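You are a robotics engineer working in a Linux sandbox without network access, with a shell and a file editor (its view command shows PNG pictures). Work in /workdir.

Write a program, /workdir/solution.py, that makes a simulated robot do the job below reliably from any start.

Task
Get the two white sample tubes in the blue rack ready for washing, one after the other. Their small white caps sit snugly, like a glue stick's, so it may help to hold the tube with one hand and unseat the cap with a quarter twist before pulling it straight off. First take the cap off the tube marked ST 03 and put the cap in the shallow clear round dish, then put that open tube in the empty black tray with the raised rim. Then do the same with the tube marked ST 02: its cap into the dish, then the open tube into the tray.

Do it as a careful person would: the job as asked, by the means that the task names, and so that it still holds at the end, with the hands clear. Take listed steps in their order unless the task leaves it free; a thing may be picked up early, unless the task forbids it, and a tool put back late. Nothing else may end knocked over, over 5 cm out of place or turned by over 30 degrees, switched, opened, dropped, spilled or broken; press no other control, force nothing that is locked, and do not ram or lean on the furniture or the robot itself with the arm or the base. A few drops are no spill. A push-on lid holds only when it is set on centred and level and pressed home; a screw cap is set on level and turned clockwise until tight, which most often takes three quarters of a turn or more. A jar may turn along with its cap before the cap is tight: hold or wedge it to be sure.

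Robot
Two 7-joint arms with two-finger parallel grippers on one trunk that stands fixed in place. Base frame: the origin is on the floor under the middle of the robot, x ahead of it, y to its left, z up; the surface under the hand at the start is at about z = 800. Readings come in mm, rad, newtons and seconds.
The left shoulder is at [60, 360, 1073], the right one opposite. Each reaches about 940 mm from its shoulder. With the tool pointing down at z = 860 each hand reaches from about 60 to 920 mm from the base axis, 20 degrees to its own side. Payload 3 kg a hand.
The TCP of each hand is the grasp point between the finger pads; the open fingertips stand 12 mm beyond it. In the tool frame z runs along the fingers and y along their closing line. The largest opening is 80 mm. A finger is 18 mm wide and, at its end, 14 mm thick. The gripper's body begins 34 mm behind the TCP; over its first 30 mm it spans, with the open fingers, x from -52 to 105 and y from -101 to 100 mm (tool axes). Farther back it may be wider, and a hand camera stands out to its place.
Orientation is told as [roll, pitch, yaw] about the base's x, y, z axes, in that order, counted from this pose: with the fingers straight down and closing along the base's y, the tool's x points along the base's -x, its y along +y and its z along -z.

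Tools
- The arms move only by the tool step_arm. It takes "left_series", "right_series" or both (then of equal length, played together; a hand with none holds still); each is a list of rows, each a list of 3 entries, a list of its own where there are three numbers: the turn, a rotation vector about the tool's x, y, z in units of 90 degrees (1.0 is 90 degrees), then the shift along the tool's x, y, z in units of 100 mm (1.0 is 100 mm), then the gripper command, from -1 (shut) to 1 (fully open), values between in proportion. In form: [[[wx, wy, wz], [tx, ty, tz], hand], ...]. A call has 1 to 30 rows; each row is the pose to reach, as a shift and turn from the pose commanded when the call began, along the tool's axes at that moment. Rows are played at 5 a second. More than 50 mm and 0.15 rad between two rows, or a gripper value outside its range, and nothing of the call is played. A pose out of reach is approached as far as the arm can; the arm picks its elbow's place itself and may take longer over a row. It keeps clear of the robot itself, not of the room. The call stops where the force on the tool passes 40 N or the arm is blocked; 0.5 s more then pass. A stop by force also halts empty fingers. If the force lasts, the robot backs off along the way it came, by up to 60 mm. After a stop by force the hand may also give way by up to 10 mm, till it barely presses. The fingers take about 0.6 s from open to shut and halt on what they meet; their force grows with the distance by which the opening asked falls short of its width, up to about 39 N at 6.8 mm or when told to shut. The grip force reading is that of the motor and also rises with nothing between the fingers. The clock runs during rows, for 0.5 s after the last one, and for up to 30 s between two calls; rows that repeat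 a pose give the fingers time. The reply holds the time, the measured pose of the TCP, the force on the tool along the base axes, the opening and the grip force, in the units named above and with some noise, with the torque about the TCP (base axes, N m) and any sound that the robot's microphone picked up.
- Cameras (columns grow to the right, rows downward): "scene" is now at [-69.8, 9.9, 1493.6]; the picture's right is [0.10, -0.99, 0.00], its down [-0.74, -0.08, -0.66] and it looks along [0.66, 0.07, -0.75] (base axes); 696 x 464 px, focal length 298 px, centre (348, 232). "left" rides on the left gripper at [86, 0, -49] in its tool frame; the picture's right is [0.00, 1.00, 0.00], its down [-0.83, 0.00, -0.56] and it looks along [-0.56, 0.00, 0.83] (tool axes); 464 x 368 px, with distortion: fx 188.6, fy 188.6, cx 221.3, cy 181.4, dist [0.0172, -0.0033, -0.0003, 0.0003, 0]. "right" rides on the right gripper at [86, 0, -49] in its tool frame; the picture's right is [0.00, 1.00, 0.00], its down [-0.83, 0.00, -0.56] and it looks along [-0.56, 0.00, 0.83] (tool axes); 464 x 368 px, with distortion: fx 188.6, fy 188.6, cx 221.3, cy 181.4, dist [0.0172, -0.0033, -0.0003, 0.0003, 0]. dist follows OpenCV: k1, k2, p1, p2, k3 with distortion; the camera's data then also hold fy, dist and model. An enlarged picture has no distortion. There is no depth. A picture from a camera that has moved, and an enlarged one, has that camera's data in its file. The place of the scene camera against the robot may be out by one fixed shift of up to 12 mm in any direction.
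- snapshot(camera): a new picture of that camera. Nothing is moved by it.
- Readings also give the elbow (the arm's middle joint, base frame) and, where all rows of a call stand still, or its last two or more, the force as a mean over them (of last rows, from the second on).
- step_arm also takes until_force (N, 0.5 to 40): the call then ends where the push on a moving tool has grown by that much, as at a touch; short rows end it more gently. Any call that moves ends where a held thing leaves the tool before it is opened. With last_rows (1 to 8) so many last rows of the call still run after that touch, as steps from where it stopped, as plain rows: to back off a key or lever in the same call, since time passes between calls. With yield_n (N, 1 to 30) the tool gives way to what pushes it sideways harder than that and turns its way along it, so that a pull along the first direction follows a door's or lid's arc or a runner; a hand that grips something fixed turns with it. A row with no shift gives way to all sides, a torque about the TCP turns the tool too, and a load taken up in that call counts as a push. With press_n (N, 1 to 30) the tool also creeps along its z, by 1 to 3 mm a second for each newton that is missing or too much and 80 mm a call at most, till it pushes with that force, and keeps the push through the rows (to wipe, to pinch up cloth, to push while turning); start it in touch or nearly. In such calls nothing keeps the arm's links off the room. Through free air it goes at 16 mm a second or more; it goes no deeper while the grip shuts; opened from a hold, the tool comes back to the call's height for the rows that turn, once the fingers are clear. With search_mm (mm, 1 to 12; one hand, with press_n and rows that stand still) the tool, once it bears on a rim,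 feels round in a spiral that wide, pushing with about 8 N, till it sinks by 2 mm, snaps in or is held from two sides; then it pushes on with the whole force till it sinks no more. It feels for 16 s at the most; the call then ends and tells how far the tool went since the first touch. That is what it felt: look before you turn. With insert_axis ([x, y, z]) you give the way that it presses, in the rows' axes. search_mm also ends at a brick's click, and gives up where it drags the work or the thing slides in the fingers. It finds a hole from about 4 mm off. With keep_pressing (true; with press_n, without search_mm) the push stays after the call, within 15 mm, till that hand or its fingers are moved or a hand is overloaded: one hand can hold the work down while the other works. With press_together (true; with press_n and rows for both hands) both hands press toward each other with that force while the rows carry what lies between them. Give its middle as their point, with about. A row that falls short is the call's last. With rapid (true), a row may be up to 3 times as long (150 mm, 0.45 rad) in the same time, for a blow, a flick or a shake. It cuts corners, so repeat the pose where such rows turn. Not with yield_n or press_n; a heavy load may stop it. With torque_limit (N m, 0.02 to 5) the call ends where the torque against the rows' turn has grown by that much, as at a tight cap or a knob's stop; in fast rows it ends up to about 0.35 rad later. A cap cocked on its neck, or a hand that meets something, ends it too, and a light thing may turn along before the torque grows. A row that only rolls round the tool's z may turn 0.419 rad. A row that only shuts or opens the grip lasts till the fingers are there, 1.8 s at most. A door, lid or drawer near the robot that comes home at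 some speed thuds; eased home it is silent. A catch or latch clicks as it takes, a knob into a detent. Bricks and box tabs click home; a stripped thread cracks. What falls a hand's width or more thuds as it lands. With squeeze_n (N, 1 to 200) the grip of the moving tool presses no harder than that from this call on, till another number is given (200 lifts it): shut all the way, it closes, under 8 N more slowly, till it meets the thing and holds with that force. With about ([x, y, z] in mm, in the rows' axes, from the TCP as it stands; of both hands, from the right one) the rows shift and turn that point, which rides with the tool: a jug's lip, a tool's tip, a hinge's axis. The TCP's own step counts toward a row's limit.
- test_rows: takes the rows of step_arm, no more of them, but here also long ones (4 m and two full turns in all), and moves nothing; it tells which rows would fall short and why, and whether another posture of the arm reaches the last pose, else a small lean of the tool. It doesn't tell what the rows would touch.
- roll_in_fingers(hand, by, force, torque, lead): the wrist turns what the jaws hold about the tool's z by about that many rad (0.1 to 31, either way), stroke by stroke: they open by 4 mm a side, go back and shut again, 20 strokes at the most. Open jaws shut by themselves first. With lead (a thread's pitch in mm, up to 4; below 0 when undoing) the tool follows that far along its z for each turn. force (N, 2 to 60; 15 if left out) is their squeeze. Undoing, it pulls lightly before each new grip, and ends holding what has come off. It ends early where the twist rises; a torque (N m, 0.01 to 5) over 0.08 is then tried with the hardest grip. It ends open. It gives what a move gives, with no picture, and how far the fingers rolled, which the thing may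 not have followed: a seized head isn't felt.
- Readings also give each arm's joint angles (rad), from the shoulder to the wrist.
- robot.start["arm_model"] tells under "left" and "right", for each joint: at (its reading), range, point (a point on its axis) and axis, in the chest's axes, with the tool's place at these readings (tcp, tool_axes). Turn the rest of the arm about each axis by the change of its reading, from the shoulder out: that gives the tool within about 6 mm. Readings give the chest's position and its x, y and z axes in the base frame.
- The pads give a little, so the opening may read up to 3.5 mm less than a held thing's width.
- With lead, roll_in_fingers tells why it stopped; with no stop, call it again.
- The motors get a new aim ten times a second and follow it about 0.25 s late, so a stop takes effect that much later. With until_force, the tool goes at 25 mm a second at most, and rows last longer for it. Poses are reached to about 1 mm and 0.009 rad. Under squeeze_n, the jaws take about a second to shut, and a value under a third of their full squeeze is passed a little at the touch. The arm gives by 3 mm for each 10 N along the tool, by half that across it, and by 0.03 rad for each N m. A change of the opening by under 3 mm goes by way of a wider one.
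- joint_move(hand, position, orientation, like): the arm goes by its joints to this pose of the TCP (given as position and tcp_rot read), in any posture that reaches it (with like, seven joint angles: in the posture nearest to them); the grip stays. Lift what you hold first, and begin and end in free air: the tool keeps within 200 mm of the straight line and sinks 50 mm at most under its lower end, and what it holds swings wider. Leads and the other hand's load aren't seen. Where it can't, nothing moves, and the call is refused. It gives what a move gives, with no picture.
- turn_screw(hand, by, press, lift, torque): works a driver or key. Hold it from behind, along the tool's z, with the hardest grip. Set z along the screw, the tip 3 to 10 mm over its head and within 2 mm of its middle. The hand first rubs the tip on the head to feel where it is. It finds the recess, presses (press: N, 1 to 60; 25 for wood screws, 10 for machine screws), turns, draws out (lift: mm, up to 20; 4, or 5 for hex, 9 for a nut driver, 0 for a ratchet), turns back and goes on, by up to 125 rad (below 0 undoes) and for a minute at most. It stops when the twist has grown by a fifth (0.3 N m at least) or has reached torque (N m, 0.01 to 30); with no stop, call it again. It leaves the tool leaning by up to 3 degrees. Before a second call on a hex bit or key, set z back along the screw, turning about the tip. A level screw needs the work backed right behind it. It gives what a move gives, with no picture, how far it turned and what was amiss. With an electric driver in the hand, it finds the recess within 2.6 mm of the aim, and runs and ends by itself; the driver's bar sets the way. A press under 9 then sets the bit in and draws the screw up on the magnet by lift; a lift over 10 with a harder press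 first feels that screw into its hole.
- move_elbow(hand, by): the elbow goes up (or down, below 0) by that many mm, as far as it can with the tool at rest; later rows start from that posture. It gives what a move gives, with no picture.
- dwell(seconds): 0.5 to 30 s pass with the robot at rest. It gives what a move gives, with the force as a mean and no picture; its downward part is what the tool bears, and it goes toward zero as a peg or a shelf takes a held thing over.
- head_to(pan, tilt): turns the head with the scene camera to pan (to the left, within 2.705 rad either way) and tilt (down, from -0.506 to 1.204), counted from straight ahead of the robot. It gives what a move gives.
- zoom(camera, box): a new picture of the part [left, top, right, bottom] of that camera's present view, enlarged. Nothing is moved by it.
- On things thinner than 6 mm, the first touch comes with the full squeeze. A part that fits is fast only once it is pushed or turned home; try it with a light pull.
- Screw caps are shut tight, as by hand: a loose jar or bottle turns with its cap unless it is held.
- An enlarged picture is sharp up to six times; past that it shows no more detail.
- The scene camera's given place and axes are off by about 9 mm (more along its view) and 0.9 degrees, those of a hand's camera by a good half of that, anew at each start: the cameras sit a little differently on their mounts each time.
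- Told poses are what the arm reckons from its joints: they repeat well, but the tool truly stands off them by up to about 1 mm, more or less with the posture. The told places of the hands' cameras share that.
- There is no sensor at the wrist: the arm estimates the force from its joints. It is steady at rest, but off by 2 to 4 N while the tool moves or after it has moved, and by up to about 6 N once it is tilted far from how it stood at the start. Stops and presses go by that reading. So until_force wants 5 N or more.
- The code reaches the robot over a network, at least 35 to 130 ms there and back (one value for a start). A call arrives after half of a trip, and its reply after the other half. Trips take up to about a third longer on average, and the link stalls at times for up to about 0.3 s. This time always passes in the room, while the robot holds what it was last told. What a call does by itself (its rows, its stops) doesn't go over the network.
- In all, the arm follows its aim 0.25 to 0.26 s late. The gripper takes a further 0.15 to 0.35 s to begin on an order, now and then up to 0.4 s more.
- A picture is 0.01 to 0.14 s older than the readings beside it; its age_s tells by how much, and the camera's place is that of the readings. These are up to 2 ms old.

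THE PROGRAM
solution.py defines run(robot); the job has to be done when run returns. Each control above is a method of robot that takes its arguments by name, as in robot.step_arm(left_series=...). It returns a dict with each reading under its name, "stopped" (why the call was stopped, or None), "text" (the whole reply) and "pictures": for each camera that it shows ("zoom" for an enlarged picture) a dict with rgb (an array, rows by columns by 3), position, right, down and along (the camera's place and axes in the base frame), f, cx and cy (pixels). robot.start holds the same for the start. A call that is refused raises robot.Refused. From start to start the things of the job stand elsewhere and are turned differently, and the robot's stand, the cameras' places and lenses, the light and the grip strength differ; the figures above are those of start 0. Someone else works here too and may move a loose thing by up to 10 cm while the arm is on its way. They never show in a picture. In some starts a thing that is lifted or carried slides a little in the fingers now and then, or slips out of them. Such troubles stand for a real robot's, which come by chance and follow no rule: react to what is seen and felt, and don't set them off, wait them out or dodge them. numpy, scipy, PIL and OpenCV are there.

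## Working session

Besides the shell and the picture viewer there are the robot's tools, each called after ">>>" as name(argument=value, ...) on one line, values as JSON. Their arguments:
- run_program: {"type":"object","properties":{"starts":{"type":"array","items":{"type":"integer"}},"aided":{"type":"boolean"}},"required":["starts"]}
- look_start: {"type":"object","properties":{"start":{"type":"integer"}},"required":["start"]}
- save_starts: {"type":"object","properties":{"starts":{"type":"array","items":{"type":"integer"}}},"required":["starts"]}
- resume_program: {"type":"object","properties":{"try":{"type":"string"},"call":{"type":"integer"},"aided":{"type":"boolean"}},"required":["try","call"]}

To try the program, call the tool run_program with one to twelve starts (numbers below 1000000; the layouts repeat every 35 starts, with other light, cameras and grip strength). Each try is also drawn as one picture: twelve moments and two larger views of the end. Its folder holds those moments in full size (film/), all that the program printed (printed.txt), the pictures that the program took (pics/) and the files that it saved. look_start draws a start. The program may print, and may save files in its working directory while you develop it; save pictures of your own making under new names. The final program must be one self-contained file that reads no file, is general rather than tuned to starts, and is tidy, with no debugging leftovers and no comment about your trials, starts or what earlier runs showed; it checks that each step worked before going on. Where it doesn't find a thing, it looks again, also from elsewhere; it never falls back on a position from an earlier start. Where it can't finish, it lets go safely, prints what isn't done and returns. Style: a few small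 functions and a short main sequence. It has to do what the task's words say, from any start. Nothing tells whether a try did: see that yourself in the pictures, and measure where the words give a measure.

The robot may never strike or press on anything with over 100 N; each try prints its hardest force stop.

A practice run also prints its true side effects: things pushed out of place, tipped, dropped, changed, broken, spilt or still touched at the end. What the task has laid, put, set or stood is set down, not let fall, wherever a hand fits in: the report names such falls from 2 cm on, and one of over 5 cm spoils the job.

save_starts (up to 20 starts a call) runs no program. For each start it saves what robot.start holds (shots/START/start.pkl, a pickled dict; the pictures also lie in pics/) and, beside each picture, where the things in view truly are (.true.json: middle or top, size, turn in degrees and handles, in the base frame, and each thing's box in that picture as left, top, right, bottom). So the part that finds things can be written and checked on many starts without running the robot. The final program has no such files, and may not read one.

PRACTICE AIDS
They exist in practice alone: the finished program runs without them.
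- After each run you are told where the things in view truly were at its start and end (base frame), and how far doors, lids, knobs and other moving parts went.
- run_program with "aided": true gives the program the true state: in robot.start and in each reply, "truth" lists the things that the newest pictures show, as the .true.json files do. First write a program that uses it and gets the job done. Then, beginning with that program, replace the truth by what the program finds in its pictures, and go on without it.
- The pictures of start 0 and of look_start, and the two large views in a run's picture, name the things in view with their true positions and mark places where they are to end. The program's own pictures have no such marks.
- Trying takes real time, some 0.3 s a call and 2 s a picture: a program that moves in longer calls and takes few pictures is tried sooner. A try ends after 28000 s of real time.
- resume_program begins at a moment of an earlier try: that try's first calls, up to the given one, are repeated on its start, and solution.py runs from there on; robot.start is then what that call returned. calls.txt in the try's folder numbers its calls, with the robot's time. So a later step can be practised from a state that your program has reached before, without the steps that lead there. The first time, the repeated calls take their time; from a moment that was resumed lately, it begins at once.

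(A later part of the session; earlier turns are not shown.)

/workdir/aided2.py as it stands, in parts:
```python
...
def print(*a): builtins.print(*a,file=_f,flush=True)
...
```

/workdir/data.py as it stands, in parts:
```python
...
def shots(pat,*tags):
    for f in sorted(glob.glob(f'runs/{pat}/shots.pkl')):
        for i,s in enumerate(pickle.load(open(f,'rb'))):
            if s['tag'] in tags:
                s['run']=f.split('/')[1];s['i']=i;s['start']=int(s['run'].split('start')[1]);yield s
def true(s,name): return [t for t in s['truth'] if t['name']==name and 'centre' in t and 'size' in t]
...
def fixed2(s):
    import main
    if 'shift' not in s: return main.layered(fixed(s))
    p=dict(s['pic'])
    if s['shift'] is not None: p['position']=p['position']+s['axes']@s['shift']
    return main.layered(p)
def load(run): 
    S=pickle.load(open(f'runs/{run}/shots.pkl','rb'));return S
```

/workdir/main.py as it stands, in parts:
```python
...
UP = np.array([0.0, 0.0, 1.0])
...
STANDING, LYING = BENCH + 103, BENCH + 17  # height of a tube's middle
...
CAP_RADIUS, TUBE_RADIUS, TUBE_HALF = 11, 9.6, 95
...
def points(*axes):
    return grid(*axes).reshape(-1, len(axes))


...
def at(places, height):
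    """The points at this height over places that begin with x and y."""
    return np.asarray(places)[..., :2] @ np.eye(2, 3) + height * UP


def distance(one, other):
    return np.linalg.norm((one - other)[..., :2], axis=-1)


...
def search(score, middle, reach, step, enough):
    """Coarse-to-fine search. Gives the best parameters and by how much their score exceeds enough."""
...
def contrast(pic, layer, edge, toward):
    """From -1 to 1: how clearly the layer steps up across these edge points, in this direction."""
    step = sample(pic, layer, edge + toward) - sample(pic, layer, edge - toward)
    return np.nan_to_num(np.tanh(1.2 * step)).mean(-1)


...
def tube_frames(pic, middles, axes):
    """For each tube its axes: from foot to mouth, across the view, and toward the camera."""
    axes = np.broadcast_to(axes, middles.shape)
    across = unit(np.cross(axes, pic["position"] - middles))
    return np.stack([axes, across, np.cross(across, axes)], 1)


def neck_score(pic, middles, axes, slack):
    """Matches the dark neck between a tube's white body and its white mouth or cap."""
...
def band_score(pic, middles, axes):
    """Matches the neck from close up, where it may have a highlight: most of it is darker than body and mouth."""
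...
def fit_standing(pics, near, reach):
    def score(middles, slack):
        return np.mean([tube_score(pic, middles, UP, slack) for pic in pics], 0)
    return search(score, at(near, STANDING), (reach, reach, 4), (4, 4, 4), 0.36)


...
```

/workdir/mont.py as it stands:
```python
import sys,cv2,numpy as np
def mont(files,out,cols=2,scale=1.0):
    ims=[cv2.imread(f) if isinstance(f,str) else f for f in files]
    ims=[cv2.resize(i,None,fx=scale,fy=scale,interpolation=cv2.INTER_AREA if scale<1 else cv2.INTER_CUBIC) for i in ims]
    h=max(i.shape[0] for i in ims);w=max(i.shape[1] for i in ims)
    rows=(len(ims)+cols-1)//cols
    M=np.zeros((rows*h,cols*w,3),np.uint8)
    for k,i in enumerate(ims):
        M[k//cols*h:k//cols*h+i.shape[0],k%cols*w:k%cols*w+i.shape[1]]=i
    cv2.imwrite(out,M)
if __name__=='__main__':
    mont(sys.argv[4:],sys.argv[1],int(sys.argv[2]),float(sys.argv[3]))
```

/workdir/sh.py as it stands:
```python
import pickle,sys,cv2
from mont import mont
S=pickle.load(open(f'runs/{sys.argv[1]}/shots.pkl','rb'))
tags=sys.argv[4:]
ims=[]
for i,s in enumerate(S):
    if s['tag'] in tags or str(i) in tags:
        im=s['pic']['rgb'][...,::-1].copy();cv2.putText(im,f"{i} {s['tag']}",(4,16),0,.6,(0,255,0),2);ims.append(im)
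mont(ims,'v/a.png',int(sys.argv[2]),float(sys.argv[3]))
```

```bash
cd /workdir && sed -n 300,580p main.py
```

```text
    def score(poses, slack):
        middles, axes = poses[:, [0, 1, 3]], unit(heading(poses[:, 2]) + poses[:, 4:] * UP)
        return np.mean([tube_score(pic, middles, axes, slack + 0.5) for pic in pics], 0)
    return search(score, np.r_[near, LYING + 15, 0], (21, 21, 0.15, 24, 0.3), (3, 3, 0.05, 6, 0.1), 0.5)


def fit_held(views):
    """Fits the middle of the tube in the fingers, along the tool's axes; it may have slid toward its foot."""
    def score(middles, slack):
        scores = [band_score(pic, pic["tcp"] + middles @ pic["axes"].T, pic["axes"][:, 0]) for pic in views]
        return np.average(scores, 0, (2, 3)) - 0.0015 * slack * abs(middles[:, 0] + GRIP_ABOVE_MIDDLE)
    return search(score, np.array([-32, 0, -2]), (38, 0, 6), (2, 1, 2), 0.65)


def caps_in(pic, dish):
    spots = dish + points(np.arange(-33, 34, 1.5), np.arange(-33, 34, 1.5), [0])
    spots = spots[np.linalg.norm(spots - dish, axis=1) < DISH_RADIUS - 8]
    scores, caps = cap_score(pic, spots, 0), []
    while scores.max() > CAP_CONTRAST:
        caps.append(spots[scores.argmax()])
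        scores[np.linalg.norm(spots - caps[-1], axis=1) < 17] = 0
    return caps


def new_white_spots(before, now, arms):
    """The four places in these arms' reach that have turned white most clearly between two scene pictures."""
    spots = grid(np.arange(300, 900, 4), np.arange(-650, 600, 4), [BENCH + 12])[:, :, 0]
    old, new = [np.nan_to_num(sample(pic, "white", spots)) for pic in (before, now)]
    gain = new - np.maximum(ndimage.maximum_filter(old, 5), np.median(old))
    in_reach = np.min([distance(spots, arm.shoulder) for arm in arms], 0) < REACH + 50
    gain = ndimage.uniform_filter(np.maximum(gain, 0), 5) * in_reach
    for _ in range(4):
        best = spots[np.unravel_index(gain.argmax(), gain.shape)]
        gain[distance(spots, best) < 70] = 0
        yield best


def plan_release(dish, caps, tubes):
    """The spot in the dish and the hand's axes that keep clear of the rim, the other cap and the tubes."""
    plans = points(np.arange(-20, 21, 2), np.arange(-20, 21, 2), np.linspace(-1.6, 1.6, 33))
    spots, tool_x = dish + at(plans, 0), -heading(plans[:, 2])

    def offset(thing):
        return ((thing - spots) * tool_x).sum(1), ((thing - spots) * np.cross(UP, tool_x)).sum(1)

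    def clearance(thing, middle, half_x, half_y):
        x, y = offset(thing)
        return np.hypot(np.maximum(abs(x - middle) - half_x, 0), np.maximum(abs(y) - half_y, 0)) - CAP_RADIUS

    x, y = offset(dish)
    fingers = [DISH_RADIUS - 3 - np.hypot(abs(x) + 9, abs(y) + 30)]
    fingers += [clearance(cap, -2, 12, 30) for cap in caps or [dish - 14 * tool_x]]
    body = [np.full(len(plans), 35.0)]
    body += [clearance(tube, *part) for tube in tubes for part in ((0, 45, 102), (55, 55, 25))]
    best = (3 * np.min(fingers, 0) + np.min(body, 0) - 10 * abs(plans[:, 2])).argmax()
    return spots[best], down(plans[best, 2])


# ---------------------------------------------------------------- arms

class Arm:
    def __init__(self, robot, name, shoulder):
        self.robot, self.name, self.shoulder = robot, name, at(shoulder, 0)
        self.grip, self.camera_shift = 1.0, np.zeros(3)
        self.note(robot.start)

    def note(self, reply):
        self.position = np.array(reply[self.name + "_position"])
        self.axes = turn("xyz", reply[self.name + "_tcp_rot"]) @ FINGERS_DOWN
        self.width, self.force = reply[self.name + "_grip_width"], np.array(reply[self.name + "_force"])
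        return reply

    @property
    def holding(self):
        return self.grip == -1 and self.width > 10

    def place(self, spots):
        return self.position + spots @ self.axes.T

    def play(self, shift, spin, count, **options):
        """Shifts and turns the tool evenly over so many rows; only a guarded call may stop early."""
        shift, spin = shift @ self.axes / 100, spin @ self.axes / (np.pi / 2)
        rows = [[(spin * i / count).tolist(), (shift * i / count).tolist(), self.grip] for i in range(1, count + 1)]
        reply = self.note(self.robot.step_arm(**{self.name + "_series": rows}, **options))
        if reply["stopped"] and "until_force" not in options:
            raise Trouble(reply["stopped"])
        return reply

    def move(self, position, axes=None, step=40, **options):
        """Goes straight to a pose. Tells whether a guarded move ended at a touch."""
        axes = self.axes if axes is None else axes
        for _ in range(2):
            shift, spin = position - self.position, Rotation.from_matrix(axes @ self.axes.T).as_rotvec()
            count = int(max(np.linalg.norm(shift) / step, np.linalg.norm(spin) / 0.12)) + 1
            touched = bool(self.play(shift, spin, min(count, 30), **options)["stopped"])
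            if touched or np.linalg.norm(position - self.position) < 12:
                return touched
        raise Trouble(f"the {self.name} hand does not reach its place")

    def jump(self, position, axes, posture):
        """Goes to a pose by the joints, ending near this posture; goes straight if the arm finds no such way."""
        angles = Rotation.from_matrix(axes @ FINGERS_DOWN).as_euler("xyz")
        try:
            reply = self.robot.joint_move(hand=self.name, position=[float(v) for v in position],
                                          orientation=angles.tolist(), like=[float(v) for v in posture])
        except self.robot.Refused:
            return self.move(position, axes)
        if self.note(reply)["stopped"]:
            raise Trouble(reply["stopped"])

    def over(self, place):
        """The point at travelling height over a place, or the nearest one in reach."""
        return at(self.shoulder + (place - self.shoulder) * min(1, REACH / distance(place, self.shoulder)), CARRY)

    def swing_over(self, pose, period=np.pi):
        """Goes over a pose (x, y, heading). The hand's yaw is that heading, give or take the period."""
        bearing = np.arctan2(pose[1] - self.shoulder[1], pose[0] - self.shoulder[0])
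        mirror, least = (-1, bearing - 3.3) if self.name == "left" else (1, bearing - np.pi / 2)
        yaw = least + (pose[2] - least) % period
        posture = [mirror * bearing, -0.1, 0, 2.2, 0, 1, mirror * (bearing - yaw)]
        self.jump(self.over(pose - 25 * heading(yaw)), down(yaw), posture)
        return yaw

    def fingers(self, opening, squeeze=200):
        self.grip = opening / 40 - 1
        self.play(0 * UP, 0 * UP, 2, squeeze_n=squeeze)

    def grasp(self):
        """Shuts the fingers, and opens them again unless what they meet is as wide as a tube or a cap."""
        opening = self.width
        self.fingers(0)
        if not 14 < self.width < 28:
            self.fingers(opening)
            raise Trouble(f"the {self.name} hand missed its grasp")

    def rise(self, height=CARRY):
        if height > self.position[2] + 3:
            self.move(at(self.position, height))

    def look(self, middle=None, reach=None):
        pic = photo(self.robot, self.name, middle, reach)
        return dict(pic, position=pic["position"] + self.axes @ self.camera_shift, tcp=self.position, axes=self.axes)

    def calibrate(self):
        """Finds where the hand's camera truly sits from where it sees the finger pads."""
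        pic = photo(self.robot, self.name, self.position, (30, 65, 25))
        self.camera_shift, margin = search(partial(pad_score, pic, self), np.zeros(3), (14, 14, 14), (2, 2, 2), 0.5)
        if margin < 0:
            self.move(self.position - [40, 0, 0])
            raise Trouble(f"the {self.name} camera does not see its fingers")

    def edges_between_fingers(self):
        """The edges seen where the top of a held cap would be."""
        spots = self.place(grid(np.arange(-23, 7, 0.5), np.arange(-21, 21, 0.5), [-13])[:, :, 0])
        patch = np.nan_to_num(sample(self.look(self.position, (25, 25, 25)), "light", spots))
        return np.dstack(np.gradient(cv2.GaussianBlur(patch, (0, 0), 1.5)))

    def lower(self, goal, axes, shortfall, touch=6):
        """Goes gently down to the goal or to a touch, which must not come too early."""
        if not self.move(goal + 30 * UP, axes, step=15, until_force=10):
            self.move(goal, axes, step=3, until_force=touch)
        if self.position[2] > goal[2] + shortfall:
            raise Trouble(f"the {self.name} hand met something on its way down")


# ---------------------------------------------------------------- the job

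class Job:
    def __init__(self, robot):
        self.robot, self.left, self.right = robot, Arm(robot, "left", (60, 360)), Arm(robot, "right", (60, -360))
        self.places = {}  # where the rack, the dish and the tray were last seen
        self.seats = {}  # each tube's place in the rack's own axes
        self.standing = {}  # where the tubes that have not been taken out were last seen
        self.bench_before = None  # scene picture from before a thing is taken up
        self.caps_done = 0
        self.laid = []  # where the tubes in the tray were last seen
        self.free_side = None  # points to the half of the tray that is still empty

    def stage(self):
        """Where the left hand changes between pointing down and pointing at the rack."""
        return at(self.places["rack"], CARRY) + [-170, 60, 0]

    def leave_rack(self):
        left, stage = self.left, self.stage()
        left.move(np.r_[stage[0] + 45, left.position[1:]], step=25)
        left.move(stage, ahead(0.5))

    def park_left(self):
        if np.linalg.norm(self.left.position - LEFT_HOME) > 20:
            if self.left.axes[2, 2] > -0.3:
                self.leave_rack()
            self.left.rise()
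            self.left.jump(LEFT_HOME, down(-1.5), [-0.1, -0.3, 0, 2.1, 0, 1.3, -1.6])

    def park(self):
        if np.linalg.norm(self.right.position - RIGHT_HOME) > 20:
            self.right.rise()
            self.right.move(RIGHT_HOME, down(0))
        self.park_left()

    def overview(self, pan=0.0):
        self.park()
        self.robot.head_to(pan=pan, tilt=0.85)
        return photo(self.robot, "scene")

    def survey(self, name, fit, enlarge=False):
        """Finds a thing with the scene camera, looking ahead first and then to either side."""
        for pan, ys in ((0.0, (-420, -140, 140, 420)), (-0.6, (-650, -400)), (0.6, (400, 650))):
            pic = self.overview(pan)
            place, margin = best_of(fit(photo(self.robot, "scene", tile, (190, 190, 0)) if enlarge else pic, tile, 140)
                                    for tile in points((440, 720), ys, [BENCH]))
            if margin > 0:
                self.places[name] = place
                return place
        raise Trouble(f"the {name} is not found")

    def find_dish(self):
        self.survey("dish", partial(fit_dish, radius_error=2, enough=0.62), enlarge=True)

    def face_rack(self):
        """Brings the left hand before the rack. Gives the rack's middle and axes."""
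        rack = self.survey("rack", fit_rack)
        self.left.jump(self.stage(), ahead(0.5), [0.9, 0.1, -0.1, 2.3, -1.7, 0.8, -0.9])
        self.left.fingers(50)
        rack, margin = fit_rack(self.left.look(), rack, 144)
        if margin < 0:
            raise Trouble("the rack is not where it was seen")
        self.places["rack"] = rack
        return at(rack, STANDING), turn("z", rack[2] % np.pi)

    def views_of(self, middle, half_width, back, sides):
        views = []
        for side in sides:
            self.left.move(at(middle, BENCH + 120) + [-back, side, 0], ahead(0), step=30)
            views.append(self.left.look(at(middle, BENCH + 140), (20, half_width, 70)))
        return views

    def inspect(self, near):
        """Looks closely for a standing tube. Gives its middle, or None if there is none, and the views."""
        views = self.views_of(near, 30, 85, (65, -20))
        tube, margin = fit_standing(views, near, 20)
        return tube if min(margin, fit_standing(views[-1:], tube, 0)[1]) > 0 else None, views

    def read_labels(self):
        rack, axes = self.face_rack()
        views = self.views_of(rack, 135, 125, (70, -70))
        first, _ = fit_standing(views, rack, 130)
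        fits = [fit_standing(views, first + n * SOCKET_PITCH * axes[:, 0], 12) for n in range(-3, 4)]
        looks = [self.inspect(tube) for tube, margin in fits[::-1] if margin > 0]
        self.standing = {read_mark(views[-1], tube): tube for tube, views in looks if tube is not None}
        self.seats = {mark: (tube - rack) @ axes for mark, tube in self.standing.items()}
        if len(self.seats) < len(LAST_FIGURES):
            raise Trouble("the two labels are not found")

    def stand_up(self, middle, foot):
        """Rights a tube that leans in its socket, holding it so lightly that it can swivel in the fingers."""
        left, grip = self.left, at(foot + 1.3 * (middle - foot), STANDING + 28)
        left.fingers(40)
        left.move(np.r_[left.position[0], grip[1:]], step=12)
        left.move(grip, step=12)
        left.fingers(0, squeeze=4)
        left.move(at(foot, grip[2] + 3), step=4)
        left.fingers(50)
        left.move(left.position - [85, 0, 0], step=12)

    def find_tube(self, mark):
        """Brings the left hand before a tube's seat. Only a tube that has been taken out may be missing there."""
        rack, axes = self.face_rack()
        seat = rack + axes @ self.seats[mark]
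        tube, views = self.inspect(seat)
        if tube is None:
            pose, margin = fit_leaning(views, seat, [place for name, place in self.standing.items() if name != mark])
            if margin > 0:
                self.stand_up(pose[:2], pose[2:])
                raise Trouble("the tube leans in its socket")
            if mark in self.standing:
                raise Trouble("the tube is not where it was seen")
        else:
            self.standing[mark] = tube
        return tube, views[-1]
```

```bash
cd /workdir && sed -n 580,900p main.py; cat dev.py; cat fault.py; cat data.py
```

```text
    def grip_tube(self, tube, height, dip):
        self.left.move(at(tube, height) - [3.5, 0, 0], ahead(dip), step=12)
        self.left.grasp()

    def twist_off(self, tube):
        """Grips the cap aslant, which gives the pads a purchase on it, twists it and pulls it straight up."""
        right, aslant = self.right, down(0.3) @ turn("x", 0.21)
        right.fingers(50)
        right.move(at(tube, BENCH + 330) - [0, 50, 0], down(0.3))
        right.move(at(tube, BENCH + 250), aslant)
        right.move(at(tube, BENCH + 188), aslant, step=12)
        right.grasp()
        right.play(0 * UP, 1.67 * UP, 16)
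        pull = 20
        for _ in range(20):
            backed_off = right.play(pull * UP, 0 * UP, min(pull, 10), until_force=40)["stopped"]
            if not backed_off and right.force[2] > -8:
                return right.rise()
            pull = 15 if backed_off else 3
        raise Trouble("the cap does not come off")

    def release_tube(self):
        """Lets go with the tube back down in its socket. Rising before backing away keeps it from following a pad."""
        left = self.left
        left.move(at(left.position, HOLD), step=3, until_force=8)
        left.fingers(50)
        left.move(left.position + 20 * UP, step=4)

    def uncap(self, mark):
        self.bench_before = self.bench_before or self.overview()
        tube, view = self.find_tube(mark)
        if is_capped(view, tube):
            self.grip_tube(tube, HOLD, 0.04)
            try:
                self.twist_off(tube)
                if not self.right.holding:
                    raise Trouble("the cap is not in the fingers")
            except Trouble:
                self.right.fingers(50)
                raise
            finally:
                self.release_tube()

    def pick_up_cap(self):
        right = self.right
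        for spot in new_white_spots(self.bench_before, self.overview(), [right]):
            _, axes = plan_release(spot, [], self.standing.values())
            right.move(right.over(spot), axes)
            cap, margin = fit_cap(right.look(spot, (110, 110, 0)), spot, 66)
            astray = distance(cap, self.places["dish"]) > DISH_RADIUS
            if margin > 0 and astray and not within(cap, self.places["rack"], RACK[:2]):
                right.fingers(44)
                right.move(right.over(cap), axes)
                right.lower(at(cap, BENCH + 80), axes, 5)
                cap, _ = fit_cap(right.look(), cap, 24)
                right.lower(at(cap, BENCH + 15), axes, 5)
                right.grasp()
                return right.rise()
        raise Trouble("the cap fell and is not found")

    def look_into_dish(self):
        """Finds the dish from above, following it if it has moved. Gives its place and the caps in it."""
        right = self.right
        for _ in range(3):
            dish = self.places["dish"]
            right.rise()
            right.move(right.over(dish), plan_release(dish, [], self.standing.values())[1])
            pic = right.look(dish, (170, 170, 0))
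            dish, margin = fit_dish(pic, dish, 130)
            if margin > 0:
                self.places["dish"] = dish
                return dish, caps_in(pic, dish)
            self.find_dish()
        raise Trouble("the dish is not where it was seen")

    def lower_cap(self):
        """Brings the held cap down on a free spot in the dish."""
        right = self.right
        dish, caps = self.look_into_dish()
        spot, axes = plan_release(dish, caps[:self.caps_done], self.standing.values())
        right.move(right.over(spot), axes)
        right.move(at(spot, BENCH + 100), axes, step=25)
        close, margin = fit_dish(right.look(), dish, 12)
        if margin < 0 or distance(close, dish) > 10:
            raise Trouble("the dish has moved")
        right.lower(at(spot + close - dish, BENCH + 18), axes, 7)

    def release_cap(self):
        """Opens the fingers, and stays low in the dish for as long as the light cap clings to a pad."""
        right = self.right
        held = right.edges_between_fingers()[6:-6, 16:-16]
        right.fingers(31)
        right.rise(right.position[2] + 6)
        for _ in range(20):
            if cv2.matchTemplate(right.edges_between_fingers(), held, cv2.TM_CCOEFF_NORMED).max() < 0.55:
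                break
            self.robot.dwell(seconds=5)
        right.move(right.position + 25 * UP, step=5)
        right.rise()

    def cap_arrived(self):
        return len(self.look_into_dish()[1]) > self.caps_done

    def put_cap(self):
        self.park_left()
        if not self.right.holding and not self.cap_arrived():
            self.pick_up_cap()
        if self.right.holding:
            self.lower_cap()
            self.release_cap()
        if not self.cap_arrived():
            raise Trouble("the cap is not seen in the dish")
        self.caps_done, self.bench_before = self.caps_done + 1, None

    def lift_lying(self, arm, spot):
        """Picks up a tube that lies near this spot. Tells whether there is one."""
        arm.swing_over(at(spot, -1.5))
        tube, margin = fit_lying(arm.look(), spot, 90, self.laid)
        if margin < -0.1:
            return False
        yaw, views = arm.swing_over(tube + np.pi * UP, 2 * np.pi if arm is self.left else np.pi), []
        for side in (-70, 70):
            arm.move(arm.over(tube + side * heading(yaw + np.pi / 2)))
            views.append(arm.look(at(tube, LYING), (110, 110, 30)))
        tube, margin = fit_propped(views, tube)
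        if margin < 0:
            return False
        axis, tool_x = unit(heading(tube[2]) + tube[4] * UP), arm.axes[:, 0]
        grip = at(tube, tube[3]) + GRIP_ABOVE_MIDDLE * axis
        arm.fingers(40)
        arm.move(arm.over(grip))
        arm.lower(grip, Rotation.from_rotvec(np.cross(tool_x, axis) / (tool_x @ axis)).as_matrix() @ arm.axes, 8)
        arm.grasp()
        arm.rise()
        return True

    def pass_to_left(self):
        """The right hand lays its tube down before the rack, where there is most room, and the left takes it."""
        right, spots = self.right, at(self.stage(), 0) + points([0], np.arange(-120, 130, 20), [0])
        room = np.minimum(distance(spots, self.places["tray"]) - 90, distance(spots, self.places["dish"]))
        right.swing_over(spots[room.argmax()])
        right.lower(at(right.position, LYING - 3), right.axes, 30, touch=12)
        right.fingers(32)
        self.park()
        if not self.lift_lying(self.left, spots[room.argmax()]):
            raise Trouble("the tube is not where it was laid")

    def pick_up_tube(self):
        arms = self.left, self.right
        for spot in new_white_spots(self.bench_before, self.overview(), arms):
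            self.park()
            if self.lift_lying(min(arms, key=lambda arm: max(distance(spot, arm.shoulder), EASY_REACH)), spot):
                return
        raise Trouble("the tube fell and is not found")

    def take_tube(self, mark):
        left = self.left
        self.bench_before = self.bench_before or self.overview()
        tube, _ = self.find_tube(mark)
        if tube is None:
            return self.pick_up_tube()
        self.grip_tube(tube, STANDING + GRIP_ABOVE_MIDDLE, 0)
        del self.standing[mark]
        left.move(at(left.position, CARRY), step=15)
        self.leave_rack()

    def look_past_tube(self):
        """A picture from the left hand in which the held tube is blanked out of the black layer."""
        pic = self.left.look()
        outline = self.left.place(np.array([[-100, -15, 0], [-100, 15, 0], [110, 12, 0], [110, -12, 0]]))
        cv2.fillConvexPoly(pic["black"], np.int32(np.transpose(pixels(pic, outline))), np.nan)
        return pic

    def over_tray(self, tray):
        """Finds the tray from one side, where the held tube does not hide it, and once more from low above it."""
        left = self.left
        yaw = left.swing_over(tray)
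        across = heading(yaw + np.pi / 2)
        left.move(at(tray, CARRY + 20) - 20 * heading(yaw) + across * np.copysign(195, across @ (MID_BENCH - tray)))
        far = self.look_past_tube()
        tray, margin = fit_tray(far, tray, 140)
        if margin > 0:
            yaw += (tray[2] - yaw + np.pi / 2) % np.pi - np.pi / 2
            for height in (CARRY, BENCH + 120):
                left.move(at(tray, height) - 25 * heading(yaw), down(yaw), step=25)
            close = self.look_past_tube()
            if fit_tray(close, tray, 10)[1] > 0:
                return fit_tray(close, tray, 10, far)[0], yaw, (far, close)
        raise Trouble("the tray is not where it was seen")

    def lay_tube(self, tray):
        """Lays the held tube lengthwise in a free half of the tray. Gives the tray's pose and that half's middle."""
        left = self.left
        tray, yaw, views = self.over_tray(tray)
        axes, across = down(yaw) @ turn("y", -0.05), heading(yaw + np.pi / 2)
        side = tray - self.places["rack"] if self.free_side is None else self.free_side
        lane = across * np.copysign(33, across @ side)
        middle, margin = fit_held(views)
        along = middle[0] if margin > 0 else -np.mean(NECK)  # the neck is hidden once it has slid between the pads
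        goal = at(tray, LYING - 3) + lane - along * axes[:, 0]
        left.move(goal + 70 * UP, axes)
        if not left.holding:
            raise Trouble("the tube slipped out of the fingers")
        left.lower(goal, axes, 17, touch=12)  # firmly enough to level a tube that hangs askew in the fingers
        left.fingers(32)
        left.rise()
        return tray, lane

    def put_tube(self, mark):
        tray = self.survey("tray", fit_tray)
        if not self.left.holding and not self.right.holding:
            self.take_tube(mark)
        if self.right.holding:
            self.pass_to_left()
        tray, lane = self.lay_tube(tray)
        pic = self.left.look()
        tray, tray_margin = fit_tray(pic, tray, 120)
        tube, margin = fit_lying(pic, tray + lane, 90, [tray - lane for _ in self.laid])
        ends = tube + np.outer([-TUBE_HALF, TUBE_HALF], heading(tube[2]))
        if min(margin, tray_margin) < 0 or not within(ends, tray, TRAY_FLOOR).all():
            raise Trouble("the tube is not seen lying in the tray")
        self.laid, self.free_side, self.bench_before = self.laid + [tube], tray - tube, None

    def finish(self):
        """Sets down whatever is still held and takes both hands clear."""
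        self.park()
        for arm in (self.right, self.left):
            if arm.holding:
                arm.lower(at(arm.position, BENCH + 15), arm.axes, np.inf)
                arm.fingers(40)
        self.park()

    def attempt(self, step, *args):
        """Runs a step, which looks afresh each time, until it works. Gives the last trouble if it never does."""
        for _ in range(6):
            try:
                return step(*args)
            except (Trouble, self.robot.Refused) as trouble:
                last = str(trouble)
        return last


def run(robot):
    job = Job(robot)
    steps = [("check the left camera", job.left.calibrate), ("check the right camera", job.right.calibrate),
             ("find the dish", job.find_dish), ("read the labels", job.read_labels)]
    for mark in ("ST 03", "ST 02"):
        steps += [(f"take the cap off {mark}", partial(job.uncap, mark)),
                  (f"put the cap of {mark} in the dish", job.put_cap),
                  (f"put {mark} in the tray", partial(job.put_tube, mark))]
    for index, (_, step) in enumerate(steps):
        trouble = job.attempt(step)
        if trouble:
            print(f"Stopped: {trouble}. Not done:", "; ".join(name for name, _ in steps[index:]))
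            break
    if job.attempt(job.finish):
        print("Not done: take the hands clear")


# ================= development wrapper
import pickle as _pk, sys as _sys, traceback as _tb
_log=open('log.txt','w');_SH=[];_last={};_truth={}
def _p(*a): print(*a,file=_log,flush=True)
def _where():
    f=_sys._getframe(2);n=[]
    while f:
        if f.f_globals is globals() and not f.f_code.co_name.startswith(('_','<')) and f.f_code.co_name not in('run','attempt','photo','look','play','move'): n.append(f.f_code.co_name)
        f=f.f_back
    return n[:3][::-1]
def _where2(): return _where()
def _short(r):
    return ' '.join(f"{t['name'].split()[-1]}{[int(v) for v in t['centre']]}/{int(t['yaw'])}/{t['tilt']}".replace(' ','') for t in r.get('truth',[]) if t['name'] in('sample tube','tube cap','petri dish','black tube tray','blue tube rack') and 'centre' in t and 'tilt' in t)
class _Proxy:
    def __init__(s,r): s._r=r;_last.update(r.start)
    def __getattr__(s,n):
        a=getattr(s._r,n)
        if n in('start','Refused'): return a
        def _call(**k):
            try: r=a(**k)
            except s._r.Refused as e: _p('TROUBLE refused',n,e,k.get('position'));raise
            w=_where();_last['n']=_last.get('n',0)+1
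            if n in('snapshot','zoom'):
                c=k['camera'];h=c if c!='scene' else 'left'
                if n=='zoom': _SH.pop()
                _SH.append(dict(tag=w[-1] if w else '',path=w,cam=c,pic=list(r['pictures'].values())[0],truth=r.get('truth',[]),pos=np.array(_last[h+'_position']),axes=turn('xyz',_last[h+'_tcp_rot'])@FINGERS_DOWN,width=_last[h+'_grip_width'],shift=_truth.get(c)))
                if n=='snapshot': _p('#%d'%_last['n'],'PIC',len(_SH)-1,c,'/'.join(w),_short(r))
            else:
                _last.update(r);h='left' if 'left_series' in k or k.get('hand')=='left' else 'right'
                extra=[f'{q}:{v}'[:160] for q,v in r.items() if not q.startswith(('left_','right_','chest','head','stopped','stops so','left joints','right joints')) and q not in('t','text','truth','pictures')]
                _p('#%d'%_last['n'],r['t'],h,'/'.join(w),n if n!='step_arm' else '',r[h+'_position'],'F',r[h+'_force'],'w',r[h+'_grip_width'],r[h+'_finger_force'],'q'+str(np.round(r[h+'_joint angles'],1).tolist()).replace(' ','') if h=='left' else '','STOP '+r['stopped'][:110] if r['stopped'] else '',*extra)
                if r.get('truth'): _p('      ',_short(r))
            return r
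        return _call
def _wrap(name):
    f=globals()[name]
    def _g(*a,**k):
        r=f(*a,**k)
        if not(name.startswith('fit_') and r[1]<-.08 and 'survey' in _where2()): _p('   FIT',name,*[np.round(np.float64(v),2).tolist() for v in (r if isinstance(r,tuple) else (r,))],*[v for v in a if isinstance(v,str)])
        return r
    globals()[name]=_g
for _n in [n for n in list(globals()) if n.startswith('fit_') or n in('caps_in','is_capped')]: _wrap(_n)
_cal=Arm.calibrate
def _cal2(s,*a): _cal(s,*a);_truth[s.name]=s.camera_shift;_p('   CAL',s.name,s.camera_shift)
Arm.calibrate=_cal2
def _tinit(s,*a): Exception.__init__(s,*a);_p('TROUBLE',*a)
Trouble.__init__=_tinit
_run=run
def run(robot):
    try: _run(_Proxy(robot));_p('END')
    except Exception: _p('CRASH',_tb.format_exc())
    finally: _pk.dump(_SH,open('shots.pkl','wb'))

_rng=np.random.default_rng();_which=int(_rng.integers(2));_cnt={}
_lr=Job.leave_rack
def _lr2(s):
    l=s.left
    if l.holding and len(s.laid)==_which and not _cnt:
        _cnt[0]=1;f=_rng.uniform(.1,1.5);st=s.stage();a=np.r_[st[0]+45,l.position[1:]]
        l.move(l.position+min(f,1)*(a-l.position),step=25)
        if f>1: l.move(a+(f-1)*(st-a),ahead(.5*(f-1)))
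        _p('TROUBLE injected drop',_which,round(f,2),l.position)
        l.fingers(21);l.fingers(21);l.fingers(0)
        if not l.holding: raise Trouble('left the tool')
    return _lr(s)
Job.leave_rack=_lr2
import pickle,glob,numpy as np,cv2
from mont import mont
def shots(pat,*tags):
    for f in sorted(glob.glob(f'runs/{pat}/shots.pkl')):
        for i,s in enumerate(pickle.load(open(f,'rb'))):
            if s['tag'] in tags:
                s['run']=f.split('/')[1];s['i']=i;s['start']=int(s['run'].split('start')[1]);yield s
def true(s,name): return [t for t in s['truth'] if t['name']==name and 'centre' in t and 'size' in t]
def label(im,t):
    im=np.ascontiguousarray(im[...,::-1] if im.ndim==3 else np.dstack([im]*3)).astype(np.uint8);cv2.putText(im,t,(4,14),0,.5,(0,255,0),1);return im
_c={}
def fixed(s):
    import t2
    from scipy.spatial.transform import Rotation
    c=s['cam'];p=dict(s['pic'])
    if c=='scene': return p
    k=s['start'],c
    if k not in _c:
        d=pickle.load(open(f'shots/{s["start"]}/start.pkl','rb'))
        _c[k]=t2.calib(d['pictures'][c],np.array(d[c+'_position']),Rotation.from_euler('xyz',d[c+'_tcp_rot']).as_matrix()@t2.DOWN,d[c+'_grip_width'],(8.6,-6,.2,9.2))[0]
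    p['position']=p['position']+s['axes']@_c[k];return p
def plan(p,c,half,step,z):
    import vis
    G=vis.grid(c[0]+np.arange(half,-half,-step),c[1]+np.arange(half,-half,-step),[z])[:,:,0]
    u,v=vis.pixels(p,G);return cv2.remap(p['rgb'],np.float32(u-.5),np.float32(v-.5),1)
def fixed2(s):
    import main
    if 'shift' not in s: return main.layered(fixed(s))
    p=dict(s['pic'])
    if s['shift'] is not None: p['position']=p['position']+s['axes']@s['shift']
    return main.layered(p)
def load(run): 
    S=pickle.load(open(f'runs/{run}/shots.pkl','rb'));return S
```

```bash
cd /workdir && ls runs | sed 's/_.*//' | sort | uniq -c | tr '\n' ' '; nproc; free -g | head -2; du -sh runs; cat > t40.py <<'E'
from data import *
import main,pickle,glob
# gather inspection pairs
out=[]
for f in sorted(glob.glob('runs/0[234]*/shots.pkl')):
    try: S=pickle.load(open(f,'rb'))
    except Exception as e: continue
    i=0
    while i<len(S)-1:
        a,b=S[i],S[i+1]
        if a['tag']=='views_of' and b['tag']=='views_of' and 'shift' in a and a.get('path')==b.get('path'):
            a['run']=f.split('/')[1];a['i']=i
            out.append((a,b));i+=2
        else: i+=1
print(len(out))
from collections import Counter
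print(Counter((a['run'][:3],tuple(a['path'])) for a,b in out))
pickle.dump([(a,b) for a,b in out if a['run'][:3]>='030'],open('pairs.pkl','wb'))
E
python3 t40.py; ls -la pairs.pkl
```

```text
      1 003       1 004       1 005       1 006       1 007       1 008       3 009       1 010       1 011       1 012       1 013       1 014       1 015      10 016       1 017       1 018       2 019       6 020       2 021       8 022       4 023      12 024       1 025       1 026       6 027      12 028       2 029       8 030       1 031       1 032       8 033       1 034       6 035       1 036       1 037       1 038       1 039       1 040       1 041      12 042      12 043       1 044       8 045 2
               total        used        free      shared  buff/cache   available
Mem:               3           0           3           0           0           3
8.0G	runs
508
Counter({('043', ('find_tube', 'inspect', 'views_of')): 58, ('042', ('find_tube', 'inspect', 'views_of')): 48, ('028', ('find_tube', 'inspect', 'views_of')): 47, ('045', ('find_tube', 'inspect', 'views_of')): 45, ('030', ('find_tube', 'inspect', 'views_of')): 37, ('028', ('read_labels', 'inspect', 'views_of')): 24, ('042', ('read_labels', 'inspect', 'views_of')): 24, ('043', ('read_labels', 'inspect', 'views_of')): 24, ('027', ('find_tube', 'inspect', 'views_of')): 23, ('035', ('find_tube', 'inspect', 'views_of')): 23, ('045', ('read_labels', 'inspect', 'views_of')): 18, ('030', ('read_labels', 'inspect', 'views_of')): 16, ('033', ('read_labels', 'inspect', 'views_of')): 14, ('027', ('read_labels', 'inspect', 'views_of')): 12, ('028', ('read_labels', 'views_of')): 12, ('035', ('read_labels', 'inspect', 'views_of')): 12, ('042', ('read_labels', 'views_of')): 12, ('043', ('read_labels', 'views_of')): 12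, ('033', ('find_tube', 'inspect', 'views_of')): 9, ('045', ('read_labels', 'views_of')): 9, ('030', ('read_labels', 'views_of')): 8, ('033', ('read_labels', 'views_of')): 7, ('027', ('read_labels', 'views_of')): 6, ('035', ('read_labels', 'views_of')): 6, ('032', ('find_tube', 'inspect', 'views_of')): 2})
-rw-r--r-- 1 agent agent 402054167 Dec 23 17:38 pairs.pkl
```

```bash
cd /workdir && cat > t41.py <<'E'
from data import *
import main,pickle
from main import *
P=pickle.load(open('pairs.pkl','rb'))
rows=[]
for a,b in P:
    if a['path'][1]!='inspect': continue
    near=at(b['pos']+[85,20,0],STANDING)
    T=[t for t in true(b,'sample tube') if distance(np.array(t['centre']),near)<30 and t['centre'][2]>880]
    pics=[fixed2(a),fixed2(b)]
    tube,m=fit_standing(pics,near,20);m2=fit_standing(pics[-1:],tube,0)[1]
    kind='empty' if not T else 'stand' if T[0]['tilt']<2.5 and T[0]['centre'][2]<910 else 'lean'
    err=(tube-T[0]['centre']) if T else np.zeros(3)
    c=np.array(T[0]['centre'])[None] if T else tube[None]
    nk=[neck_score(p,tube[None],UP,.25)[0] for p in pics];bd=[band_score(p,tube[None],UP)[0] for p in pics]
    rows.append((kind,min(m,m2),a['run'],a['i'],round(m,2),round(m2,2),err.round(1),np.round(nk,2),np.round(bd,2),T[0]['tilt'] if T else 0))
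for k in('stand','empty','lean'):
    R=sorted([r for r in rows if r[0]==k],key=lambda r:r[1]*(1 if k=='stand' else -1));print(k,len(R))
    for r in R[:16]: print(*r[2:])
E=np.array([r[6] for r in rows if r[0]=='stand']);print(E.mean(0),E.std(0),np.percentile(abs(E),[50,90,99],axis=0))
for j in(7,8):
  B=np.array([r[j] for r in rows if r[0]=='stand']);print(np.percentile(B,[0,1,5,50],axis=0))
E
time python3 t41.py
```

```text
stand 294
045_start128 15 0.04 -0.06 [-5.   0.2  1.2] [0.87 0.83] [1. 1.] 0
043_start118 15 0.02 -0.05 [11.1 -7.6 -2.5] [0.67 0.41] [ 0.99 -0.7 ] 0
045_start124 22 0.17 0.04 [-2.  -0.9  1.2] [0.83 0.88] [0.99 1.  ] 0
045_start124 15 0.07 0.06 [-1.6 -1.2  1. ] [0.86 0.88] [0.99 1.  ] 0
045_start123 52 0.07 0.11 [-1.8 -0.2  0. ] [0.83 0.83] [0.99 1.  ] 0
045_start122 15 0.07 0.08 [-2.  -1.8  0.5] [0.86 0.88] [0.99 0.99] 0
045_start128 23 0.07 0.08 [-1.2 -1.8 -0.2] [0.87 0.9 ] [1. 1.] 0
045_start122 41 0.07 0.11 [-3.1 -1.4  0.5] [0.86 0.87] [0.99 0.99] 0
045_start122 45 0.08 0.07 [-2.  -1.8  0. ] [0.86 0.87] [0.99 0.99] 0
045_start127 61 0.08 0.08 [-1.8 -0.5  0.5] [0.89 0.87] [1. 1.] 0
033_start83 15 0.08 0.08 [-1.5  0.2  0. ] [0.88 0.89] [1. 1.] 0
045_start124 33 0.18 0.08 [-2.  -1.3  1. ] [0.84 0.89] [0.99 1.  ] 0
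043_start118 52 0.09 0.14 [-1.8  0.2  0.8] [0.86 0.88] [0.99 1.  ] 0
043_start118 41 0.09 0.18 [-4.7  0.8  1.2] [0.89 0.87] [0.99 0.99] 0
045_start122 56 0.09 0.1 [-1.8 -2.   0.8] [0.85 0.89] [0.99 0.99] 0
035_start88 41 0.09 0.11 [-0.4  0.2  1. ] [0.88 0.91] [1. 1.] 0
empty 30
030_start71 22 -0.21 -0.21 [0. 0. 0.] [ 0.3  -0.04] [-0.98 -0.99] 0
043_start106 66 -0.22 -0.22 [0. 0. 0.] [0.17 0.3 ] [-0.25 -0.94] 0
035_start86 52 -0.21 -0.22 [0. 0. 0.] [0.22 0.25] [-0.2  -0.87] 0
043_start106 57 -0.23 -0.21 [0. 0. 0.] [0.18 0.31] [-0.21 -0.93] 0
035_start86 41 -0.21 -0.24 [0. 0. 0.] [0.3  0.28] [-0.87 -0.95] 0
043_start117 88 -0.23 -0.24 [0. 0. 0.] [0.19 0.25] [-0.94 -0.98] 0
045_start129 57 -0.24 -0.25 [0. 0. 0.] [0.11 0.17] [-0.3  -0.96] 0
045_start127 38 -0.23 -0.27 [0. 0. 0.] [0.31 0.25] [-0.82 -0.95] 0
043_start117 81 -0.21 -0.27 [0. 0. 0.] [0.37 0.13] [-0.23 -0.99] 0
030_start75 57 -0.27 -0.28 [0. 0. 0.] [0.36 0.03] [-0.45 -0.68] 0
030_start75 39 -0.25 -0.28 [0. 0. 0.] [0.17 0.13] [-0.46 -0.98] 0
045_start125 61 -0.22 -0.28 [0. 0. 0.] [0.34 0.18] [-0.37 -0.97] 0
030_start75 52 -0.25 -0.28 [0. 0. 0.] [0.16 0.12] [-0.57 -0.77] 0
045_start126 38 -0.29 -0.28 [0. 0. 0.] [0.08 0.17] [-0.96 -0.98] 0
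035_start86 60 -0.23 -0.29 [0. 0. 0.] [0.23 0.2 ] [-0.61 -0.97] 0
030_start75 47 -0.26 -0.29 [0. 0. 0.] [0.19 0.05] [-0.54 -0.98] 0
lean 6
045_start124 58 -0.17 -0.14 [ 35.2  -7.3 -26.8] [0.3  0.14] [-0.42 -0.99] 0
045_start124 78 -0.16 -0.18 [ 35.4  -7.2 -26.2] [0.29 0.04] [-0.37 -0.99] 0
045_start124 68 -0.18 -0.17 [ 34.6  -7.4 -26.2] [0.2  0.08] [-0.41 -1.  ] 0
045_start124 48 -0.19 -0.18 [ 34.9  -7.9 -26.8] [0.21 0.08] [-0.4 -1. ] 0
045_start124 38 -0.19 -0.22 [ 35.5  -7.2 -26.5] [0.28 0.02] [-0.38 -0.98] 0
032_start75 14 -0.22 -0.26 [43.3  6.8  2. ] [0.46 0.29] [-0.56 -0.84] 19
[-1.17653061 -0.35510204  0.34047619] [1.12813141 1.05660757 0.7880233 ] [[1.2   0.6   0.5  ]
 [2.2   1.8   1.5  ]
 [4.049 2.407 2.014]]
[[0.67000002 0.41      ]
 [0.78720002 0.82649998]
 [0.84650001 0.86000001]
 [0.88999999 0.89999998]]
[[ 0.99000001 -0.69999999]
 [ 0.99000001  0.99000001]
 [ 0.99000001  0.99000001]
 [ 1.          1.        ]]
real	0m36.387s
user	0m35.094s
sys	0m0.753s
```

```bash
cd /workdir && cat > t42.py <<'E'
from data import *
import main,pickle,sys
from main import *
P=pickle.load(open('pairs.pkl','rb'))
def sides(pic,middles,frames,slack,layer,hs,r,sign,ab=False):
    o=[]
    for side in(-1,1):
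        edge=middles[:,None]+points(hs,[r*side],[0])@frames
        c=contrast(pic,layer,edge,-sign*side*max(slack,.5)*frames[:,1:2]);o.append(abs(c) if ab else c)
    return o
def mk(v):
    def sc(pic,middles,slack):
        fr=tube_frames(pic,middles,UP);n=neck_score(pic,middles,UP,slack)
        body=sides(pic,middles,fr,slack,'white',np.arange(0,65,8),TUBE_RADIUS,1)
        if v[0]=='N': return np.mean([n]+body+sides(pic,middles,fr,slack,'light',[71,75,79],float(v[1:]),-1),0)
        if v=='band': return np.mean([n]+body+[band_score(pic,middles,UP)],0)
        if v=='old': return np.mean([n]+body,0)
    return sc
D=[]
for a,b in P:
    if a['path'][1]!='inspect': continue
    near=at(b['pos']+[85,20,0],STANDING)
    T=[t for t in true(b,'sample tube') if distance(np.array(t['centre']),near)<30 and t['centre'][2]>880]
    kind='empty' if not T else 'stand' if T[0]['tilt']<2.5 and T[0]['centre'][2]<910 else 'lean'
    pics=[fixed2(a),fixed2(b)]
    for v in sys.argv[1:]:
        sc=mk(v)
        def fit(pics,near,reach): return search(lambda m,s:np.mean([sc(p,m,s) for p in pics],0),at(near,STANDING),(reach,reach,4),(4,4,4),0)
        tube,m=fit(pics,near,20);m2=fit(pics[-1:],tube,0)[1]
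        err=(tube-T[0]['centre']) if T else np.zeros(3)
        D.append((v,kind,min(m,m2),a['run'],a['i'],round(m,2),round(m2,2),err.round(1)))
for v in sys.argv[1:]:
  print('=====',v)
  for k,n in(('stand',4),('empty',3),('lean',2)):
    R=sorted([r for r in D if r[:2]==(v,k)],key=lambda r:r[2]*(1 if k=='stand' else -1))
    for r in R[:n]: print(k,*r[3:])
  E=np.array([r[7] for r in D if r[:2]==(v,'stand')]);print(E.mean(0).round(2),E.std(0).round(2),np.percentile(abs(E),[50,90,99,100],axis=0).round(1).tolist())
E
python3 t42.py N8.5 band > o1.txt & python3 t42.py N9 N9.6 > o2.txt; wait; cat o1.txt o2.txt; python3 sh.py runs/043_start118 2 1 15 16
```

```text
===== N8.5
stand 045_start128 15 0.43 0.49 [-1.  -1.8  0. ]
stand 045_start128 23 0.48 0.52 [-1.2 -1.5  0.5]
stand 045_start123 52 0.49 0.57 [-1.  -0.8  1.5]
stand 043_start121 52 0.49 0.54 [0.  0.2 0.8]
empty 045_start125 61 0.14 0.13 [0. 0. 0.]
empty 045_start129 57 0.16 0.13 [0. 0. 0.]
empty 043_start117 81 0.13 0.15 [0. 0. 0.]
lean 032_start75 14 0.14 0.11 [43.3  6.8  2. ]
lean 045_start124 78 0.1 0.08 [ 14.4 -10.7 -33.5]
[-1.21 -0.26  1.05] [0.74 0.97 0.81] [[1.2, 0.6, 1.0], [2.1, 1.7, 2.2], [3.1, 2.1, 2.8], [3.5, 5.4, 3.0]]
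===== band
stand 045_start128 15 0.55 0.48 [-5.   0.2  1.2]
stand 045_start124 22 0.64 0.55 [-2.  -0.9  1.2]
stand 045_start124 15 0.57 0.57 [-1.6 -1.2  1. ]
stand 045_start123 52 0.57 0.6 [-1.8 -0.2  0. ]
empty 030_start75 47 0.03 0.11 [0. 0. 0.]
empty 030_start75 52 0.02 0.09 [0. 0. 0.]
empty 030_start75 57 -0.0 0.08 [0. 0. 0.]
lean 032_start75 14 0.0 0.03 [48.3  9.2 -2.5]
lean 045_start124 58 -0.03 -0.09 [ 35.2  -7.3 -26.8]
[-1.23 -0.33  0.35] [0.88 0.97 0.77] [[1.2, 0.6, 0.5], [2.2, 1.8, 1.5], [3.8, 2.3, 2.0], [5.0, 5.4, 2.2]]
===== N9
stand 045_start128 15 0.45 0.46 [-0.8 -1.8 -0.2]
stand 045_start123 52 0.46 0.57 [-0.  -0.5 -0.5]
stand 045_start128 17 0.51 0.48 [ 0.1 -1.2 -0.5]
stand 045_start128 41 0.5 0.48 [-1.5 -1.6 -0.8]
empty 045_start125 61 0.13 0.13 [0. 0. 0.]
empty 043_start117 81 0.12 0.15 [0. 0. 0.]
empty 045_start126 38 0.12 0.14 [0. 0. 0.]
lean 045_start124 58 0.12 0.12 [ 35.2  -7.3 -27. ]
lean 032_start75 14 0.13 0.11 [45.   6.2  1.8]
[-0.97 -0.31  0.19] [0.7  0.98 0.8 ] [[1.0, 0.7, 0.5], [1.9, 1.7, 1.2], [2.5, 2.1, 2.2], [2.9, 5.4, 2.8]]
===== N9.6
stand 045_start124 22 0.42 0.36 [-1.2 -1.2  0.8]
stand 045_start128 15 0.37 0.39 [-0.5 -2.3 -0.2]
stand 045_start124 15 0.38 0.4 [-1.4 -0.9  0.8]
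stand 045_start123 52 0.39 0.49 [ 1.5 -0.8 -0.8]
empty 045_start125 61 0.14 0.16 [0. 0. 0.]
empty 035_start86 41 0.14 0.14 [0. 0. 0.]
empty 035_start86 60 0.15 0.14 [0. 0. 0.]
lean 032_start75 14 0.13 0.17 [43.8  5.2  2. ]
lean 045_start124 58 0.12 0.14 [ -2.3  -2.8 -34. ]
[-0.72 -0.47  0.02] [0.91 0.98 0.78] [[0.8, 0.7, 0.5], [1.7, 1.8, 1.2], [3.1, 2.5, 2.2], [3.5, 5.4, 2.5]]Traceback (most recent call last):
  File "/workdir/sh.py", line 3, in <module>
    S=pickle.load(open(f'runs/{sys.argv[1]}/shots.pkl','rb'))
                  ~~~~^^^^^^^^^^^^^^^^^^^^^^^^^^^^^^^^^^^^^^
FileNotFoundError: [Errno 2] No such file or directory: 'runs/runs/043_start118/shots.pkl'
```

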